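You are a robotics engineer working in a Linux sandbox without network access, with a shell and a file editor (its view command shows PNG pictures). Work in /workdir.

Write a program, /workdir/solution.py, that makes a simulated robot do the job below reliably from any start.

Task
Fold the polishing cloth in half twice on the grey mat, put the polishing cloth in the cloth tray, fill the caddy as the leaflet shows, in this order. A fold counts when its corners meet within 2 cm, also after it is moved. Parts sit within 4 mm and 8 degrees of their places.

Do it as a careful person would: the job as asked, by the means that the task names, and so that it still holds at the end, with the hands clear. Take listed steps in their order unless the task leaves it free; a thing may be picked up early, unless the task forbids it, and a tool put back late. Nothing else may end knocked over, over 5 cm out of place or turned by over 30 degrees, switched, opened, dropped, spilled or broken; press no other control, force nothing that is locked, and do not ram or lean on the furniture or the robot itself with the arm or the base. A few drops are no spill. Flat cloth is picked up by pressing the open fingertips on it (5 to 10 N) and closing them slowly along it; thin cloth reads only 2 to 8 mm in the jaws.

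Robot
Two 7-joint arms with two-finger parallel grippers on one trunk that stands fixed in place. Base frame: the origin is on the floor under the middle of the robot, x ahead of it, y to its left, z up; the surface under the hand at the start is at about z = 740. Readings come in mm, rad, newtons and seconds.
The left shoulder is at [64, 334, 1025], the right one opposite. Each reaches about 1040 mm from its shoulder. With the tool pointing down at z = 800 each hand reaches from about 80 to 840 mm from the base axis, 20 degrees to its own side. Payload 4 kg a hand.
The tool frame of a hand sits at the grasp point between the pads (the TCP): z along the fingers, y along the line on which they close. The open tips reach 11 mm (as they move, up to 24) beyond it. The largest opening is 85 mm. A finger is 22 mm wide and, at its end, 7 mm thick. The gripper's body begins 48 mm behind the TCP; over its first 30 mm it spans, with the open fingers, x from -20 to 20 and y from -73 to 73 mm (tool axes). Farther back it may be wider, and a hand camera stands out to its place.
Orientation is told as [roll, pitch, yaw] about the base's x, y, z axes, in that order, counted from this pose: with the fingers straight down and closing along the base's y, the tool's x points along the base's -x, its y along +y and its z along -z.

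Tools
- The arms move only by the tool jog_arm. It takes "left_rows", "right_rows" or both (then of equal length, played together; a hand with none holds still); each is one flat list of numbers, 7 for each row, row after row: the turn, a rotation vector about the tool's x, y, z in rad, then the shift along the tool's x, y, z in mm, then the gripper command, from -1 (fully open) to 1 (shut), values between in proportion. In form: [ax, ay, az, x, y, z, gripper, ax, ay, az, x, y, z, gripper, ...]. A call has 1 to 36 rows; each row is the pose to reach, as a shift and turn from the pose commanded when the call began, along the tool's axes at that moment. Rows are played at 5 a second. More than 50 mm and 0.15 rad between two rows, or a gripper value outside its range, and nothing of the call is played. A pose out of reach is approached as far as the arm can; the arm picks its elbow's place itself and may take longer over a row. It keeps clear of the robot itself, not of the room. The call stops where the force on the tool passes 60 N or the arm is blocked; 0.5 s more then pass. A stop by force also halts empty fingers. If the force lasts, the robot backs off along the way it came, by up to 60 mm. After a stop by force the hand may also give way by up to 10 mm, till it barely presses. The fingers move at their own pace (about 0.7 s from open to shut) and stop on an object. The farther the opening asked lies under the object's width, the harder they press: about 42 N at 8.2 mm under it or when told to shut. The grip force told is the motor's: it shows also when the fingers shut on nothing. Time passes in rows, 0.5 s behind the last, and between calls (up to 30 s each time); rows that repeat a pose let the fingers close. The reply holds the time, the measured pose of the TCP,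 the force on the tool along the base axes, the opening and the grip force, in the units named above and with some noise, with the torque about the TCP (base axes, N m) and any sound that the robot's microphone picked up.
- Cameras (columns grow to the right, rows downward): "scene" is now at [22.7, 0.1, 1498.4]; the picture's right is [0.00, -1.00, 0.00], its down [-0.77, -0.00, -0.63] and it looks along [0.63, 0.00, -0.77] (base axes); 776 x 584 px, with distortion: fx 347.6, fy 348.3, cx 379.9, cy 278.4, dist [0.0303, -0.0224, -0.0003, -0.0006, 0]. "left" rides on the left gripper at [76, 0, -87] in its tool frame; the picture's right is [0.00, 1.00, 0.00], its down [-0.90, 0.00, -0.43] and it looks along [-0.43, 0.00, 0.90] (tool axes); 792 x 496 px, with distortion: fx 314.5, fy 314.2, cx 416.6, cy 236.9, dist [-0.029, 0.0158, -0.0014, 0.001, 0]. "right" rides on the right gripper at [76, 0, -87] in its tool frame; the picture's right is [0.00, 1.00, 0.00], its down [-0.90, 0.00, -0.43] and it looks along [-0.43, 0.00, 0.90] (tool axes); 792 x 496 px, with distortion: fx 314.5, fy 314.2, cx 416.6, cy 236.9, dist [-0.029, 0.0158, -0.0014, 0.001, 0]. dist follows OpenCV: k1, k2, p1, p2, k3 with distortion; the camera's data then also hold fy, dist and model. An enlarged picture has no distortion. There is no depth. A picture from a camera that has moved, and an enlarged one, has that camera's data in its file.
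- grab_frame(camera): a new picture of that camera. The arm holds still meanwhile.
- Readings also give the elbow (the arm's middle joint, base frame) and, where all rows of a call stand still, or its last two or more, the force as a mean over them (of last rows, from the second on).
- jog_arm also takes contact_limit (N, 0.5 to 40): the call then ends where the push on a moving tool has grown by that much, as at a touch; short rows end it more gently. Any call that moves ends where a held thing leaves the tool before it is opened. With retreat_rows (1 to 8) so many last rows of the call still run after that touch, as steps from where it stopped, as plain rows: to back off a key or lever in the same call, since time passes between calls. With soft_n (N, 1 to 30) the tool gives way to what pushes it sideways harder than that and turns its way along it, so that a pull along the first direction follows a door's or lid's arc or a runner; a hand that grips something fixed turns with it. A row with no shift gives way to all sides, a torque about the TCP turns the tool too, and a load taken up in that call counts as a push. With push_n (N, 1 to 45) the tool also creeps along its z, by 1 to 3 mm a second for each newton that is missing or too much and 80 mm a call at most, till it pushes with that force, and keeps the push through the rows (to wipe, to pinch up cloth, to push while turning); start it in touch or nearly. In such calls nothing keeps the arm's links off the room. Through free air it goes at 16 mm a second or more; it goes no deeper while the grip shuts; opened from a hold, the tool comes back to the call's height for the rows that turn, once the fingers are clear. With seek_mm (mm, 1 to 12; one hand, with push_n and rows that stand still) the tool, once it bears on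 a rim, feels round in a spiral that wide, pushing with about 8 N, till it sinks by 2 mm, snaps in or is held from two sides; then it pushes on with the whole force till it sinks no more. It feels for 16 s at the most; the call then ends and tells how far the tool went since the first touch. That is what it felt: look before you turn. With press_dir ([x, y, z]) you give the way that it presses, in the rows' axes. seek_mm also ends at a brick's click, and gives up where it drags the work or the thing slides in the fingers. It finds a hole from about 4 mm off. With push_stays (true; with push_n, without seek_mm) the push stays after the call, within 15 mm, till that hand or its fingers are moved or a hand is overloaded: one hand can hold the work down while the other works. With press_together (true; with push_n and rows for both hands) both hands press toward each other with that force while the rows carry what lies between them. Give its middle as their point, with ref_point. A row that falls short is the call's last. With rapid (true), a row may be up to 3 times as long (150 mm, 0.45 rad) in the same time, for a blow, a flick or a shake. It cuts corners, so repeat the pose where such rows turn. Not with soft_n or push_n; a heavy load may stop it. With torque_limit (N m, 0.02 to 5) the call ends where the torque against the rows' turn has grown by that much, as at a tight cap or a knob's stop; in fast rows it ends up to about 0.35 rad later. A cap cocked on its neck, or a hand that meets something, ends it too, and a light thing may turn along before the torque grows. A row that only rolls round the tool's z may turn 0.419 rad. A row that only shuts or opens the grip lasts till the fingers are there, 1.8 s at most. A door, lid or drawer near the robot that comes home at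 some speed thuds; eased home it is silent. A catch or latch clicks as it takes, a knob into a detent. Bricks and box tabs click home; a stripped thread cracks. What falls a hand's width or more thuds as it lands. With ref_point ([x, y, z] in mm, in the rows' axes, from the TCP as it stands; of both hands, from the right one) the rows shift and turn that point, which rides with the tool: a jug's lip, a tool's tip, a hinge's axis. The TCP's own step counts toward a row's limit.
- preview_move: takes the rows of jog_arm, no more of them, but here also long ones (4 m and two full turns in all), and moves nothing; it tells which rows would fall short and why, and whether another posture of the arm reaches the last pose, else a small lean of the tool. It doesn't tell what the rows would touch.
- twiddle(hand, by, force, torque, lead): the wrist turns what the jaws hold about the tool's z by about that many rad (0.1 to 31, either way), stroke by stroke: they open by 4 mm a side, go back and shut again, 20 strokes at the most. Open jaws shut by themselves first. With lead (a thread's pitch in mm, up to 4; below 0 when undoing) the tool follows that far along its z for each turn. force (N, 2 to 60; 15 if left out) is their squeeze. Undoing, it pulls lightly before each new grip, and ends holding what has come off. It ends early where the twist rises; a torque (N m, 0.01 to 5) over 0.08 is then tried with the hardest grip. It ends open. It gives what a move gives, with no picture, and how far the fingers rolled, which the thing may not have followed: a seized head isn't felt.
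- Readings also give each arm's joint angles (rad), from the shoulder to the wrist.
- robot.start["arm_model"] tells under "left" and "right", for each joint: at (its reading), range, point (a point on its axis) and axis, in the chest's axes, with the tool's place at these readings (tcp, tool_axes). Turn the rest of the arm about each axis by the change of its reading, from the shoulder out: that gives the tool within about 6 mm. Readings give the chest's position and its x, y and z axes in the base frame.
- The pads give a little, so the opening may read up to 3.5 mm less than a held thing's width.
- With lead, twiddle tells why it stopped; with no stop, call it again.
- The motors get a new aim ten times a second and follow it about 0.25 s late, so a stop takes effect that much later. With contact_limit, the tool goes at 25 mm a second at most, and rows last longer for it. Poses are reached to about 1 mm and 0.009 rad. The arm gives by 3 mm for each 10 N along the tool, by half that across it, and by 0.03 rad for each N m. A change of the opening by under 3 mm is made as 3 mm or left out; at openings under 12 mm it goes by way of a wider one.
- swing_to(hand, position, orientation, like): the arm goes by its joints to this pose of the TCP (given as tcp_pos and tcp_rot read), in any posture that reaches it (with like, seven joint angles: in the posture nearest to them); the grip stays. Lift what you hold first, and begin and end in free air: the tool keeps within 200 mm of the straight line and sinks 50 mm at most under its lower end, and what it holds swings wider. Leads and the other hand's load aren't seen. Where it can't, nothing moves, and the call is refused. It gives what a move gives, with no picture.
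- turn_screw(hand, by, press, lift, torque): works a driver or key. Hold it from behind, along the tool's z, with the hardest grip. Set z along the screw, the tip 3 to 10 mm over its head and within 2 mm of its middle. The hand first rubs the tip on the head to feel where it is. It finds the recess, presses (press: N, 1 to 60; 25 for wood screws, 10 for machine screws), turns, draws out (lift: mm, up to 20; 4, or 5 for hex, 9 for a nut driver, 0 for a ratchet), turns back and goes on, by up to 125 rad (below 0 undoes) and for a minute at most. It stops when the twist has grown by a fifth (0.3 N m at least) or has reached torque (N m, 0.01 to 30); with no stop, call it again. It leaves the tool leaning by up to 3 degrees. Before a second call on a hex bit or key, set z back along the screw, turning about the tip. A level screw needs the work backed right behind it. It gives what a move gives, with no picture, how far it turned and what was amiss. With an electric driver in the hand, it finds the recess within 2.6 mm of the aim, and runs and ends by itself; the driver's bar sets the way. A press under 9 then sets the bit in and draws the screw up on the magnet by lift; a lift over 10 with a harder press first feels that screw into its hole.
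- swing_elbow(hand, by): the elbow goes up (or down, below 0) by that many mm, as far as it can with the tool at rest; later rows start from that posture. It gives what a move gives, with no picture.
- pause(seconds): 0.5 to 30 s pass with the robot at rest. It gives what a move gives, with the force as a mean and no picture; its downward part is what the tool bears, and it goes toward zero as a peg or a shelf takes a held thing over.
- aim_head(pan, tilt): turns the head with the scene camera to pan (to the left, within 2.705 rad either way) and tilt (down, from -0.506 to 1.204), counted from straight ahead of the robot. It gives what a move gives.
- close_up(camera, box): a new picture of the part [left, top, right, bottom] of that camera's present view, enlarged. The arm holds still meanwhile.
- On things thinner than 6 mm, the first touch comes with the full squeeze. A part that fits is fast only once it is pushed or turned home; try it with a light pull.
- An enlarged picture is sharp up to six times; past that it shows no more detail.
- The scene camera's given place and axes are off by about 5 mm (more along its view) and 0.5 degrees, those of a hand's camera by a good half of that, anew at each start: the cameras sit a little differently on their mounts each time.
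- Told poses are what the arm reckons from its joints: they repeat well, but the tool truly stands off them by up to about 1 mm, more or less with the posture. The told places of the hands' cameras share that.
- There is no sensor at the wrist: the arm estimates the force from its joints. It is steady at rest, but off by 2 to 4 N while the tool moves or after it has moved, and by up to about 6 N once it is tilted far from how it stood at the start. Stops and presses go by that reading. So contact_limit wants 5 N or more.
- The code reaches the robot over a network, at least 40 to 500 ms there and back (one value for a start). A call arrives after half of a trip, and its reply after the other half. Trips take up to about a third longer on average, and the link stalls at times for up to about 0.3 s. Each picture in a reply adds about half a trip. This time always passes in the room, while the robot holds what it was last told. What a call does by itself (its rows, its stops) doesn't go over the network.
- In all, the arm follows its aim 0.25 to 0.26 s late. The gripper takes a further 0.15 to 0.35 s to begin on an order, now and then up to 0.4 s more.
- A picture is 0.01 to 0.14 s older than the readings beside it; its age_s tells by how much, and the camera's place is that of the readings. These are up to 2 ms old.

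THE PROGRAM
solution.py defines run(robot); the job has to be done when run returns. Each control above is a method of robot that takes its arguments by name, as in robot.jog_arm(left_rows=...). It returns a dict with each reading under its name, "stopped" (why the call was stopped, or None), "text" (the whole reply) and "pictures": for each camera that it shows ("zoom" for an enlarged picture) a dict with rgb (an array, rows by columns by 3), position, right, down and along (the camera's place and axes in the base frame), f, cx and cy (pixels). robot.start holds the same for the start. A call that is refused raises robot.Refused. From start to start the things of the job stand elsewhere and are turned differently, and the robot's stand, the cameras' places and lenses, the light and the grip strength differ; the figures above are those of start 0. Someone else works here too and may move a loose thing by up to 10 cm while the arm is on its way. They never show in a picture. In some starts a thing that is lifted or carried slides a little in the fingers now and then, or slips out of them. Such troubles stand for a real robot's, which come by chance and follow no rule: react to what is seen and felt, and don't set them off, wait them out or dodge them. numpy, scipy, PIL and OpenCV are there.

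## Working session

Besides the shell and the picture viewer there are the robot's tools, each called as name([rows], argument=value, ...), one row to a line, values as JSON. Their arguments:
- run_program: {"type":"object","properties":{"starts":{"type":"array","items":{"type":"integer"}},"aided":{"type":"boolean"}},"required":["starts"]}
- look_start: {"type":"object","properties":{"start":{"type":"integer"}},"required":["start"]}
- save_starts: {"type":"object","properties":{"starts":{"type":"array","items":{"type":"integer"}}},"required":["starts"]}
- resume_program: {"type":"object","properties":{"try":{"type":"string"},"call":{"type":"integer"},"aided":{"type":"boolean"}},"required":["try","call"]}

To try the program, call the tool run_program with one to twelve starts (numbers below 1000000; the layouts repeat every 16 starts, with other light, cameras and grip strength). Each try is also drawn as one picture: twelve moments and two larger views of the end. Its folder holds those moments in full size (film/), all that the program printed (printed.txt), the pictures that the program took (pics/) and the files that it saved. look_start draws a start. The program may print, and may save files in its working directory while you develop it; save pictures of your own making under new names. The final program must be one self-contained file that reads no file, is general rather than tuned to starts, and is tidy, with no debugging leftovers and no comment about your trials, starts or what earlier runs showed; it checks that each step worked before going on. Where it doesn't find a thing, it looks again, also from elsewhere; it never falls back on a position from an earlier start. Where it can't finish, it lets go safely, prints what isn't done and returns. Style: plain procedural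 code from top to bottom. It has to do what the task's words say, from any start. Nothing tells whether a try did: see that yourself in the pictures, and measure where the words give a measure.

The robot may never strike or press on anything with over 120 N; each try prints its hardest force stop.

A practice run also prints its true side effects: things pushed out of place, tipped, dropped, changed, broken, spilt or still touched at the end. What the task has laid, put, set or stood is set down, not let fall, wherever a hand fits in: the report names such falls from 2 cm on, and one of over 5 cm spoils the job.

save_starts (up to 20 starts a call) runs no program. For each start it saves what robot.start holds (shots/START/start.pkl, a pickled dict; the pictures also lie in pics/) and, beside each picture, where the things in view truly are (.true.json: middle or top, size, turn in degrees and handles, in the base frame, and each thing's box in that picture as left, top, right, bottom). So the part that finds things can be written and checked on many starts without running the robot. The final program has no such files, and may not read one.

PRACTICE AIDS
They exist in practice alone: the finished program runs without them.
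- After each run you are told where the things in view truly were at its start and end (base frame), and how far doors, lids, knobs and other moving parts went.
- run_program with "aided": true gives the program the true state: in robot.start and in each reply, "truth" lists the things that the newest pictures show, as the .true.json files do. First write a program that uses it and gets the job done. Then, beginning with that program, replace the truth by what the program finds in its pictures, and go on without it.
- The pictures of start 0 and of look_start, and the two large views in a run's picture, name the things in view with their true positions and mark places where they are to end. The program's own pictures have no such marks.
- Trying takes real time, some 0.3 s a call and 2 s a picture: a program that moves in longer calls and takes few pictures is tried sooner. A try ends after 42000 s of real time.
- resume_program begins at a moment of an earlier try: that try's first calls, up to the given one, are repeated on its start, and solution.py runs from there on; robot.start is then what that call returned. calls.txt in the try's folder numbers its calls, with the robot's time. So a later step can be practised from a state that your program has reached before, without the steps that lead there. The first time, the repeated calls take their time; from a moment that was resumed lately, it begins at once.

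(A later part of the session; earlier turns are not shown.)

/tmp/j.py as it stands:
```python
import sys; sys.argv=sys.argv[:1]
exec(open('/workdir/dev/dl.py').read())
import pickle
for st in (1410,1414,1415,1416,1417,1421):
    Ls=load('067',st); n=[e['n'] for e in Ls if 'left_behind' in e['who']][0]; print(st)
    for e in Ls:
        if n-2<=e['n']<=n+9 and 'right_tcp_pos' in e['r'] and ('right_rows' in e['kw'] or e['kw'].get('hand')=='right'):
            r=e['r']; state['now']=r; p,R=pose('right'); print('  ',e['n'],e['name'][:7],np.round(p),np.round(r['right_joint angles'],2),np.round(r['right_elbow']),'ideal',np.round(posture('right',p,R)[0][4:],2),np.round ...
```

```bash
cd /workdir; python3 /tmp/j.py; sed -n 1,122p src/e_paths.py
```

```text
1410
   201 jog_arm [482.  73. 767.] [ 1.18  1.    0.64  1.38 -0.48  0.89 -0.7 ] [ 202.   -4. 1250.] ideal [ 0.22  0.84 -1.2 ] [ 282.  -79. 1278.]
   202 jog_arm [476.  46. 801.] [ 1.11  0.83  0.59  1.6  -0.57  0.74 -0.52] [ 203.  -53. 1307.] ideal [ 0.1   0.65 -1.05] [ 271. -128. 1327.]
   204 jog_arm [456. -51. 848.] [-0.29  0.75 -0.76  2.14 -1.21  0.13  0.75] [ 330. -418. 1335.] ideal [-1.57  0.6   0.98] [ 288. -274. 1374.]
1414
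   145 jog_arm [447.  92. 766.] [ 1.08  0.91  0.3   1.43 -0.11  0.79 -0.88] [ 222.  -38. 1281.] ideal [ 0.23  0.8  -1.13] [ 261.  -69. 1285.]
   146 jog_arm [447.  66. 802.] [ 0.95  0.76  0.21  1.62 -0.17  0.64 -0.74] [ 233.  -98. 1330.] ideal [ 0.08  0.64 -0.94] [ 256. -120. 1332.]
   148 jog_arm [442. -16. 844.] [-0.09  0.7  -0.66  2.04 -0.51  0.21  0.04] [ 328. -361. 1348.] ideal [-1.29  0.53  0.72] [ 276. -246. 1376.]
   149 jog_arm [441. -33. 849.] [-0.3   0.8  -0.84  2.08 -0.5   0.18  0.15] [ 344. -427. 1320.] ideal [-1.41  0.65  0.93] [ 292. -267. 1370.]
1415
   141 jog_arm [448.  83. 767.] [ 1.06  0.88  0.28  1.49 -0.08  0.72 -0.77] [ 223.  -47. 1290.] ideal [ 0.24  0.74 -1.02] [ 259.  -77. 1294.]
   142 jog_arm [449.  59. 802.] [ 0.9   0.74  0.17  1.64 -0.15  0.61 -0.61] [ 241. -110. 1334.] ideal [ 0.05  0.61 -0.79] [ 258. -127. 1335.]
   144 jog_arm [451. -21. 844.] [-0.08  0.72 -0.61  1.96 -0.51  0.35  0.16] [ 333. -359. 1344.] ideal [-1.12  0.63  0.68] [ 291. -251. 1368.]
   145 swing_e [451. -21. 844.] [ 0.11  0.65 -0.32  1.97 -0.9   0.48  0.51] [ 312. -308. 1361.] ideal [-1.12  0.62  0.68] [ 290. -250. 1368.]
   146 jog_arm [451. -36. 849.] [-0.06  0.7  -0.42  1.99 -0.96  0.52  0.67] [ 328. -353. 1349.] ideal [-1.22  0.74  0.86] [ 307. -273. 1361.]
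   147 swing_e [451. -36. 849.] [ 0.01  0.68 -0.31  1.99 -1.05  0.58  0.74] [ 322. -332. 1354.] ideal [-1.22  0.74  0.86] [ 307. -272. 1361.]
   148 jog_arm [451. -57. 841.] [-0.13  0.75 -0.36  2.01 -1.1   0.63  0.91] [ 343. -373. 1333.] ideal [-1.28  0.84  1.03] [ 333. -296. 1344.]
   149 swing_e [451. -58. 841.] [-0.05  0.73 -0.24  2.01 -1.17  0.7   0.96] [ 339. -349. 1339.] ideal [-1.28  0.85  1.03] [ 333. -297. 1344.]
   150 jog_arm [451. -80. 832.] [-0.17  0.82 -0.26  2.   -1.18  0.79  1.09] [ 361. -386. 1314.] ideal [-1.29  0.96  1.16] [ 360. -326. 1320.]
   151 swing_e [452. -80. 833.] [-0.04  0.79 -0.09  2.01 -1.25  0.9   1.14] [ 359. -348. 1320.] ideal [-1.29  0.95  1.16] [ 359. -325. 1321.]
   152 jog_arm [ 451. -138.  779.] [ 0.02  0.8   0.04  2.02 -1.17  0.78  1.1 ] [ 361. -329. 1319.] ideal [-1.15  0.75  1.09] [ 361. -331. 1319.]
1416
   134 jog_arm [416.  36. 766.] [ 1.21  0.84  0.5   1.7  -0.35  0.64 -0.6 ] [ 178.  -38. 1304.] ideal [ 0.27  0.63 -1.13] [ 248.  -96. 1319.]
   135 jog_arm [415.  11. 801.] [ 1.05  0.68  0.39  1.85 -0.41  0.54 -0.44] [ 198. -103. 1351.] ideal [ 0.08  0.5  -0.88] [ 241. -148. 1358.]
   137 jog_arm [411. -89. 848.] [-0.31  0.67 -0.59  2.19 -1.03  0.39  0.8 ] [ 305. -415. 1356.] ideal [-1.33  0.71  1.05] [ 287. -303. 1378.]
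   138 swing_e [411. -88. 848.] [-0.13  0.61 -0.34  2.19 -1.21  0.53  0.95] [ 296. -366. 1371.] ideal [-1.33  0.71  1.05] [ 287. -302. 1378.]
   139 jog_arm [ 410. -110.  840.] [-0.25  0.69 -0.33  2.21 -1.25  0.63  1.13] [ 317. -402. 1350.] ideal [-1.36  0.82  1.21] [ 316. -332. 1359.]
   140 jog_arm [ 410. -134.  832.] [-0.37  0.78 -0.32  2.2  -1.22  0.72  1.25] [ 333. -442. 1325.] ideal [-1.33  0.93  1.34] [ 343. -368. 1334.]
   141 swing_e [ 410. -134.  832.] [-0.28  0.76 -0.2   2.2  -1.26  0.8   1.29] [ 337. -417. 1330.] ideal [-1.33  0.93  1.34] [ 344. -368. 1334.]
   142 jog_arm [ 408. -154.  817.] [-0.33  0.81 -0.18  2.19 -1.23  0.81  1.34] [ 345. -432. 1317.] ideal [-1.3   0.93  1.39] [ 355. -387. 1321.]
   143 swing_e [ 408. -153.  817.] [-0.32  0.8  -0.18  2.19 -1.23  0.81  1.34] [ 345. -432. 1317.] ideal [-1.3   0.93  1.39] [ 354. -386. 1321.]
   144 jog_arm [ 406. -195.  779.] [-0.24  0.76 -0.1   2.2  -1.17  0.66  1.26] [ 340. -405. 1329.] ideal [-1.22  0.72  1.3 ] [ 345. -379. 1331.]
1417
   139 jog_arm [468.  84. 768.] [ 1.05  0.92  0.32  1.42 -0.14  0.78 -0.74] [ 231.  -42. 1279.] ideal [ 0.23  0.79 -1.01] [ 271.  -77. 1285.]
   140 jog_arm [470.  58. 801.] [ 0.9   0.77  0.22  1.58 -0.2   0.65 -0.58] [ 247. -103. 1325.] ideal [ 0.05  0.64 -0.79] [ 270. -127. 1327.]
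   142 jog_arm [468. -24. 844.] [-0.04  0.71 -0.53  1.93 -0.6   0.39  0.22] [ 332. -348. 1345.] ideal [-1.11  0.63  0.63] [ 297. -252. 1364.]
   143 swing_e [469. -24. 844.] [ 0.21  0.64 -0.16  1.94 -1.    0.55  0.56] [ 307. -283. 1362.] ideal [-1.11  0.62  0.63] [ 297. -252. 1364.]
   144 jog_arm [469. -40. 848.] [ 0.06  0.67 -0.23  1.96 -1.09  0.6   0.74] [ 321. -321. 1354.] ideal [-1.22  0.73  0.83] [ 310. -274. 1358.]
   145 swing_e [469. -40. 848.] [ 0.06  0.67 -0.23  1.96 -1.09  0.6   0.74] [ 322. -321. 1354.] ideal [-1.22  0.72  0.82] [ 310. -274. 1358.]
   146 jog_arm [469. -63. 840.] [-0.09  0.75 -0.28  1.98 -1.14  0.67  0.91] [ 343. -360. 1334.] ideal [-1.28  0.84  1.  ] [ 336. -300. 1341.]
   147 swing_e [469. -62. 840.] [ 0.04  0.73 -0.09  1.99 -1.24  0.78  0.97] [ 339. -323. 1340.] ideal [-1.28  0.84  1.  ] [ 336. -300. 1341.]
   148 jog_arm [ 467. -136.  788.] [-0.17  0.91 -0.08  1.97 -1.21  0.9   1.23] [ 386. -392. 1284.] ideal [-1.25  0.95  1.25] [ 389. -369. 1285.]
   149 swing_e [ 467. -135.  788.] [-0.17  0.91 -0.08  1.97 -1.21  0.9   1.23] [ 386. -392. 1284.] ideal [-1.25  0.95  1.25] [ 389. -368. 1285.]
   150 jog_arm [ 466. -149.  775.] [-0.2   0.94 -0.07  1.96 -1.2   0.91  1.26] [ 392. -402. 1273.] ideal [-1.24  0.95  1.28] [ 396. -380. 1274.]
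1421
   109 jog_arm [470. -14. 766.] [ 1.02  0.82  0.44  1.7  -0.29  0.6  -0.45] [ 228.  -69. 1309.] ideal [ 0.27  0.6  -0.93] [ 280. -127. 1320.]
   110 jog_arm [471. -40. 801.] [ 0.81  0.68  0.29  1.81 -0.36  0.54 -0.26] [ 248. -141. 1351.] ideal [ 0.01  0.51 -0.6 ] [ 273. -179. 1354.]
   112 jog_arm [ 471. -136.  848.] [-0.26  0.69 -0.35  1.98 -0.85  0.67  0.74] [ 315. -403. 1351.] ideal [-1.06  0.84  0.91] [ 315. -334. 1360.]
   113 swing_e [ 471. -135.  848.] [-0.15  0.66 -0.19  1.98 -0.95  0.75  0.83] [ 315. -373. 1357.] ideal [-1.06  0.84  0.91] [ 316. -334. 1359.]
   114 jog_arm [ 468. -238.  778.] [-0.3   0.83 -0.09  1.94 -0.87  0.8   1.02] [ 353. -427. 1311.] ideal [-0.94  0.84  1.06] [ 359. -404. 1312.]
   116 jog_arm [ 467. -236.  782.] [-0.3   0.82 -0.09  1.94 -0.87  0.8   1.01] [ 351. -426. 1313.] ideal [-0.94  0.85  1.06] [ 357. -402. 1315.]
   117 jog_arm [ 469. -289.  837.] [-0.06  0.57  0.15  1.93 -0.6   0.82  0.67] [ 288. -349. 1378.] ideal [-0.51  0.78  0.58] [ 285. -368. 1379.]
   118 jog_arm [ 423. -422.  930.] [ 0.05  0.3   0.38  1.93 -0.13  0.93  0.39] [ 186. -329. 1426.] ideal [0.   0.92 0.24] [ 178. -361. 1428.]
   120 jog_arm [ 470. -254.  834.] [ 0.38  0.55  0.29  1.92 -0.23  0.71  0.07] [ 266. -253. 1383.] ideal [-0.    0.69 -0.16] [ 273. -292. 1386.]


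# ---------------------------------------------------------------- keeping clear

def hand_spheres(gap):
    """The hand and wrist as balls (x, y, z, radius) in the tool's frame; the fingertips come first."""
    reach, half = tip_length(gap), gap / 2
    pairs = [(5, half + 3.5, reach - 6, 6), (-5, half + 3.5, reach - 6, 6), (0, half + 5, reach - 22, 12),
             (0, half + 14, reach - 45, 16), (0, 31 + half / 2, -62, 21), (0, 14, -68, 20), (58, 28, -168, 30)]
    single = [(0, 0, -118, 40), (0, 0, -160, 46), (0, 0, -205, 46), (0, 0, -255, 48), (80, 0, -98, 30), (55, 0, -130, 26)]
    return np.array([(x, side * y, z, r) for x, y, z, r in pairs for side in (1, -1)] + single)


def part_spheres(name, foot, axis):
    heights, radii = np.array([ring for _, profile in PARTS[name]["shape"] for ring in profile]).T
    along = np.linspace(8, heights[-1] - 6, 9)
    return np.column_stack([foot + along[:, None] * axis, np.interp(along, heights, radii) + 1])


def caddy_spheres(middle, angle):
    points = np.array([(x, y, -14) for x in np.linspace(-88, 88, 11) for y in (-15, 0, 15)])
    return np.column_stack([middle + points @ spin(Z, angle).T, np.full(len(points), 16)])


def hole(name):
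    """The middle of the floor of the part's hole."""
    middle, angle = state["caddy"]
    return middle + PARTS[name]["hole"][0] * heading(angle) - HOLE_DEPTH * Z


def obstacles(*without):
    """The leaflet, the caddy and the parts as balls."""
    left, right = state["leaflet"]
    back = np.cross(unit(left - right), Z)
    spheres = [[(*(left + (right - left) * k + (17 + 0.5 * z) * back + z * Z), 18)
                for k in np.linspace(0.035, 0.965, 14) for z in range(15, 260, 30)]]
    if "caddy" not in without:
        spheres.append(caddy_spheres(*state["caddy"]))
    spheres += [part_spheres(name, *place) for name, place in state["parts"].items() if name not in without]
    spheres += [part_spheres(name, hole(name), Z) for name in state["seated"] if name not in without]
    return np.vstack(spheres)


def distance(spheres, others):
    return float(np.min(cdist(spheres[:, :3], others[:, :3]) - spheres[:, 3:] - others[:, 3]))


def elbow_room(hand, p, R):
    """How far the elbow keeps from the wall, toward which it drifts when the wrist is nearly straight."""
    angles, elbow, _ = posture(hand, p, R)
    return elbow[1] - state["wall"] - 58 - 200 * max(0.62 - angles[5], 0)


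def clearance(hand, p, R, gap, others, load=None, spare=0.08):
    """How far the arm and its load keep from the room; far below zero where it can't reach."""
    _, elbow, room = posture(hand, p, R)
    if room < spare:
        return -100 + 100 * room
    own = hand_spheres(gap) if load is None else np.vstack([hand_spheres(gap), load])
    own[:, :3] = p + own[:, :3] @ R.T
    arm = np.column_stack([np.linspace(p - WRIST_TO_TCP * R[:, 2], elbow, 4), np.full(4, 58)])
    above = np.min(own[6:20, 2] - own[6:20, 3]) - TABLE
    own = np.vstack([own, arm])
    return min(distance(own, others), np.min(own[:, 1] - own[:, 3]) - state["wall"], above, elbow_room(hand, p, R))


def open_air(hand, p, R, height):
    """A place for the hand, near p, that is high and well away from the wall and the leaflet."""
    wrist_side = max(WRIST_TO_TCP * R[1, 2] - 70, 0)
    spot = vec(min(p[0], state["front"] + 300), max(p[1], state["wall"] + 200 + wrist_side), height)
    shifts = sorted((vec(x, y, 0) for x in range(-400, 401, 25) for y in (0, 50, 100)), key=norm)
    return next((spot + shift for shift in shifts if posture(hand, spot + shift, R)[2] > 0.2), spot)


def go(hand, p, R, gap, others, load):
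    """Go to a pose by the lowest way that is clear."""
    p0, R0 = state["aim"][hand]
    turn, spare = turn_between(R0, R), 0.08 if posture(hand, p0, R0)[2] > 0.08 else -1

    def clear(way):
        poses = [(a + (b - a) * k, Rotation.from_rotvec(turn * (s + (t - s) * k)).as_matrix() @ R0)
                 for (a, s), (b, t) in zip([(p0, 0)] + way, way) for k in np.linspace(0, 1, 2 + int(norm(b - a) / 25))]
        return min(clearance(hand, *at, gap, others, load, spare) for at in poses)

    wanted = min(15, *(clearance(hand, *at, gap, others, load, spare) for at in ((p0, R0), (p, R)))) - 2
    ways = [[(level(p0, max(p0[2], z)), 0), (level(p, max(p[2], z)), 1)] for z in (0, max(p0[2], p[2]), 900, 940, 980)]
    for z in (900, 990):
        first, last = open_air(hand, p0, R0, max(p0[2], z)), open_air(hand, p, R, max(p[2], z))
        ways += [[(last, 1)], [(first, 0), (last, 1)], [(level(p0, first[2]), 0), (first, 0), (last, 1), (level(p, last[2]), 1)]]
    best = (-np.inf, None)
    for way in ways:
        best = max(best, (clear(way + [(p, 1)]), way), key=lambda option: option[0])
        if best[0] > wanted:
            break
    note('go', p, best[0], wanted, [w[0] for w in best[1]]) #dbg
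    need(best[0] > min(wanted, 0) - 5, f"there is no clear way for the {hand} hand")
    way = [(a, Rotation.from_rotvec(turn * s).as_matrix() @ R0, gap) for a, s in best[1] if min(norm(a - p0), norm(a - p)) > 1]
    need(move({hand: way + [(p, R, gap)]}, step=45 if load is None else 30, hold=1), f"the {hand} hand was stopped on its way")


def travel(hand, p, R, gap, carried=None):
    """Go to a pose round whatever is in the way; large turns are made high up, by the joints."""
    others, load = obstacles(carried), state["load"] if carried else None
    p0, R0 = state["aim"][hand]
    wound = abs(posture(hand, p, R)[0][6] - joints(hand)[6]) > 2.2
    if elbow_strayed(hand) > 70 or wound or norm(turn_between(R0, R)) > 0.75:
        height = 1010 if carried else 970
        if p0[2] < height - 5 or p0[1] < state["wall"] + 160:
            go(hand, open_air(hand, p0, R0, height), R0, state["gap"][hand], others, load)
        try:
            swing(hand, open_air(hand, p, R, max(height, p[2])), R)
        except state["robot"].Refused:
            swing(hand, vec(430, SIDE[hand] * 250, 1030), upright(X))
            swing(hand, open_air(hand, p, R, max(height, p[2])), R)
    go(hand, p, R, gap, others, load)


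def park(hand, carried=None):
    """Take the hand to where it hides nothing of the mat from the head."""
    p = vec(215, -320, 1000) if hand == "right" else vec(300, 420, 1000)
    if norm(state["aim"][hand][0] - p) > 10:
        travel(hand, p, upright(X), state["gap"][hand], carried)
```

```bash
cd /workdir; cat dev/ks.py; python3 dev/ks.py 067
```

```text
# ks.py RUN : corner offsets at each tag (L1,L2,L3 relative to L0) and the pinch widths
import sys; a=sys.argv[1:]; sys.argv=sys.argv[:1]
exec(open('/workdir/dev/pv.py').read())
import re,ast
for run in a[:1]:
  for st in (starts(run) if len(a)==1 else map(int,a[1:])):
    S=[s for s in peeks(run,st) if s['k'] is not None and s['layers']==2]
    if not S: continue
    l=[s for s in S if s['side']==1][-1]; r=[s for s in S if s['side']==-1][-1]
    L=(r['want'][1],r['want'][0],l['want'][0],l['want'][1]); print(st,'L',[int(x) for x in L]); on=False; w=[]
    for line in open(f'/workdir/runs/{run}_start{st}/out.txt'):
        t=line.split() or ['']
        if line.startswith('K once'): on=True
        if not on: continue
        if t[0] in('W','flap','pin','FAILED'): w.append(' '.join(t))
        if t[0]=='rub': w.append('rub'+t[3])
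        if t[0]=='K' and t[1] in('down','flap','twice','tray'):
            k=np.array(ast.literal_eval(t[2]),float)
            print('   ','; '.join(w)); w=[]
            print('      ',t[1],'L0',k[L[0]][:2].astype(int),*[(k[i]-k[L[0]]).astype(int) for i in L[1:]],t[-1])
1408 L [1, 0, 3, 2]
    W 2 6.80; W 2 9.60; W 2.40 3.60
       down L0 [  37 -147] [-2 -4  4] [28 45 43] [ 9 87 36] 97.10
    flap 1
       flap L0 [  37 -147] [-2 -4  6] [22 27  3] [-8 32 29] 43.90
    pin [-2.1, -2.6, 8.4]; flap 226
       flap L0 [  35 -144] [-2 -4  4] [22 33  3] [-12  56   9] 61.00
1410 L [2, 1, 0, 3]
1412 L [2, 1, 0, 3]
    W 2 6.70; W 2 4.50; W 4.50 3.90
       down L0 [  -7 -169] [3 8 6] [18 64 50] [24 66 39] 83.20
    flap 314
       flap L0 [  -8 -169] [2 7 5] [ 6 -2 14] [41 75 18] 87.30
    pin [-0.9, 2.1, 3.7]; flap 0
       flap L0 [  -8 -171] [0 3 7] [ 2 -8  5] [ 9  3 35] 36.30
    rub[-0.16,4.89,0]; pin [-2.9, 2.8, 5.3]; rub[-6.27,-0.21,0]
       twice L0 [  -8 -171] [0 1 5] [ 2 -8  3] [-1 -6 22] 22.80
    W 4 8.10
       tray L0 [ 83 258] [1 5 6] [ 3 -3  6] [ 1 10 21] 23.30
1413 L [2, 1, 0, 3]
    W 2 12.40; W 2 4.80; W 12.40 4.40
       down L0 [ -17 -168] [ 3 -4  6] [ 2 41 28] [22 59 41] 75.10
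    flap 7
       flap L0 [ -17 -168] [ 3 -4  6] [ 5 39 22] [12 24 28] 45.90
    pin [-0.6, -1.3, 6.6]; flap 0
       flap L0 [ -17 -168] [ 2 -4  7] [-2 11  5] [ 5 10  8] 15.70
    pin [-0.9, 0.3, 4.3]; rub[-6,-18,0]; rub[1,-33,-0]; rub[1,-30,0]
       twice L0 [ -17 -170] [  4 -10   7] [-2 -7  7] [ 0 -3 13] 13.30
    W 4 13.20
       tray L0 [ 84 253] [ 5 -7  7] [2 2 6] [ 5  3 12] 13.30
1414 L [1, 0, 3, 2]
1415 L [2, 1, 0, 3]
    W 2 8.40; W 2 3.10; W 4.30 2.80
       down L0 [  -4 -161] [2 7 7] [ 8 57 55] [32 78 46] 96.00
    flap 43
       flap L0 [  -4 -161] [2 7 6] [0 1 7] [23 80  5] 83.40
    pin [1.9, 0.3, 7.2]; flap 0
       flap L0 [  -5 -163] [-1  1  4] [-1 -5  5] [  0 -14   7] 15.70
    rub[1,7,0]
       twice L0 [  -5 -163] [-1  0  4] [-1 -6  5] [ -1 -13   6] 14.40
    W 4 6.50
       tray L0 [ 45 254] [3 4 5] [2 0 7] [ 2  3 10] 10.60
1416 L [2, 1, 0, 3]
    W 2 11.20; W 2 6.50; W 3.10 4.80
       down L0 [ -26 -159] [ 6 -3  5] [14 46 45] [20 65 37] 77.40
    flap 5
       flap L0 [ -26 -159] [ 5 -3  6] [ 2  3 14] [ 0 13 20] 23.90
    pin [-0.1, 1.6, 10.4]; flap 0
       flap L0 [ -26 -160] [ 2 -3  7] [ 1 -4  9] [-3 -1 12] 12.40
    
       twice L0 [ -26 -160] [ 2 -3  7] [ 1 -4  9] [-3 -1 12] 12.40
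    W 4 6.80
       tray L0 [ 26 251] [ 3 -4  6] [ 3 -8 10] [ 0 -6 16] 17.10
1417 L [2, 1, 0, 3]
    W 2 12.10; W 2 12.40; W 11.50 3.10
       down L0 [  14 -159] [4 4 9] [ 8 59 24] [11 81 12] 82.60
    flap 120
       flap L0 [  15 -159] [3 4 8] [ 0 14 23] [21 81  4] 83.80
    pin [-0.6, 2.4, 6.1]; flap 0
       flap L0 [  14 -159] [6 7 2] [ 3 -1 18] [ 3 -4 24] 24.80
    pin [0.2, 2.0, 5.6]; rub[-8,-8,0]
       twice L0 [  14 -159] [6 6 2] [ 1 -4 16] [-2 -4 18] 20.50
    W 4 5.60
       tray L0 [ 49 260] [7 2 7] [ 8 -7 22] [ 4  5 19] 24.40
1419 L [2, 1, 0, 3]
    W 2 7.50; W 2 4.80; W 4.80 4.00
       down L0 [  -3 -170] [5 7 7] [ 7 53 37] [ 9 64 32] 72.10
    flap 0
       flap L0 [  -3 -170] [5 7 6] [ 3  5 21] [ 2  7 25] 26.00
    pin [-0.9, -1.6, 5.2]; flap 0
       flap L0 [  -3 -170] [6 7 2] [-2 -2 14] [-5 -2 19] 22.20
    pin [-0.3, 1.1, 6.3]; rub[0.2,-6.55,0]
       twice L0 [  -3 -170] [7 8 2] [-3 -2 11] [-6 -3 16] 22.00
    W 4 11.50; rub[-2,-14,0]
       tray L0 [ 98 238] [8 7 2] [ 1 -4 11] [-5  1 15] 19.30
1420 L [0, 3, 2, 1]
    W 2 4.80; W 2 3.30; W 3.50 3.30
       down L0 [ -15 -147] [ 3 -3  0] [12  1 44] [35 59 37] 79.00
    flap 3
       flap L0 [ -16 -148] [ 1 -4  0] [-18 -11   6] [15 -9 23] 37.20
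    pin [-1.1, 0.3, 7.4]; flap 0
       flap L0 [ -16 -148] [ 0 -5  0] [-18 -18   6] [ -1 -28  13] 30.90
    rub[0,17,0]
       twice L0 [ -16 -148] [ 0 -6  0] [-20 -14   5] [ -9 -13  13] 24.90
    W 4 5.90; rub[-0,9,0]; rub[-13,-0,0]
       tray L0 [ 82 269] [-2 -3  1] [-22   0   5] [-18   3  12] 22.60
1421 L [2, 1, 0, 3]
    W 2 6.70; W 2 4.00; W 4.80 3.50
       down L0 [   6 -161] [ 0 11  6] [13 45 55] [27 62 49] 83.50
    flap 0
       flap L0 [   6 -161] [ 0 11  5] [ 1  3 14] [ 8  4 25] 26.60
    pin [0.3, -0.2, 7.2]; flap 0
       flap L0 [   6 -161] [-2  7  6] [0 0 6] [ 0 -4 14] 14.60
    
       twice L0 [   6 -161] [-2  7  6] [0 0 6] [ 0 -4 14] 14.60
    W 4 6.10
       tray L0 [ 79 260] [-1  7  7] [2 1 7] [ 0  8 13] 15.30
1423 L [2, 1, 0, 3]
    W 2 5.50; W 2 3.20; W 4.00 3.20
       down L0 [   1 -170] [2 9 8] [31 51 32] [20 54 37] 68.40
    flap 8
       flap L0 [   0 -170] [3 9 9] [14  0 14] [13 12 28] 33.10
    pin [-0.9, 1.6, 3.3]; flap 0
       flap L0 [   0 -172] [ 5  3 11] [ 16 -12   3] [ 31 -36  13] 49.30
    rub[-2,33,0]; pin [-2.1, 0.8, 5.0]; rub[-24,-1,0]
       twice L0 [  -2 -169] [0 2 7] [ 2 19  6] [ 4 -4 14] 24.40
    W 4 3.20
       tray L0 [ 72 272] [3 4 8] [ 6 17  7] [ 9 -1 17] 20.80
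```

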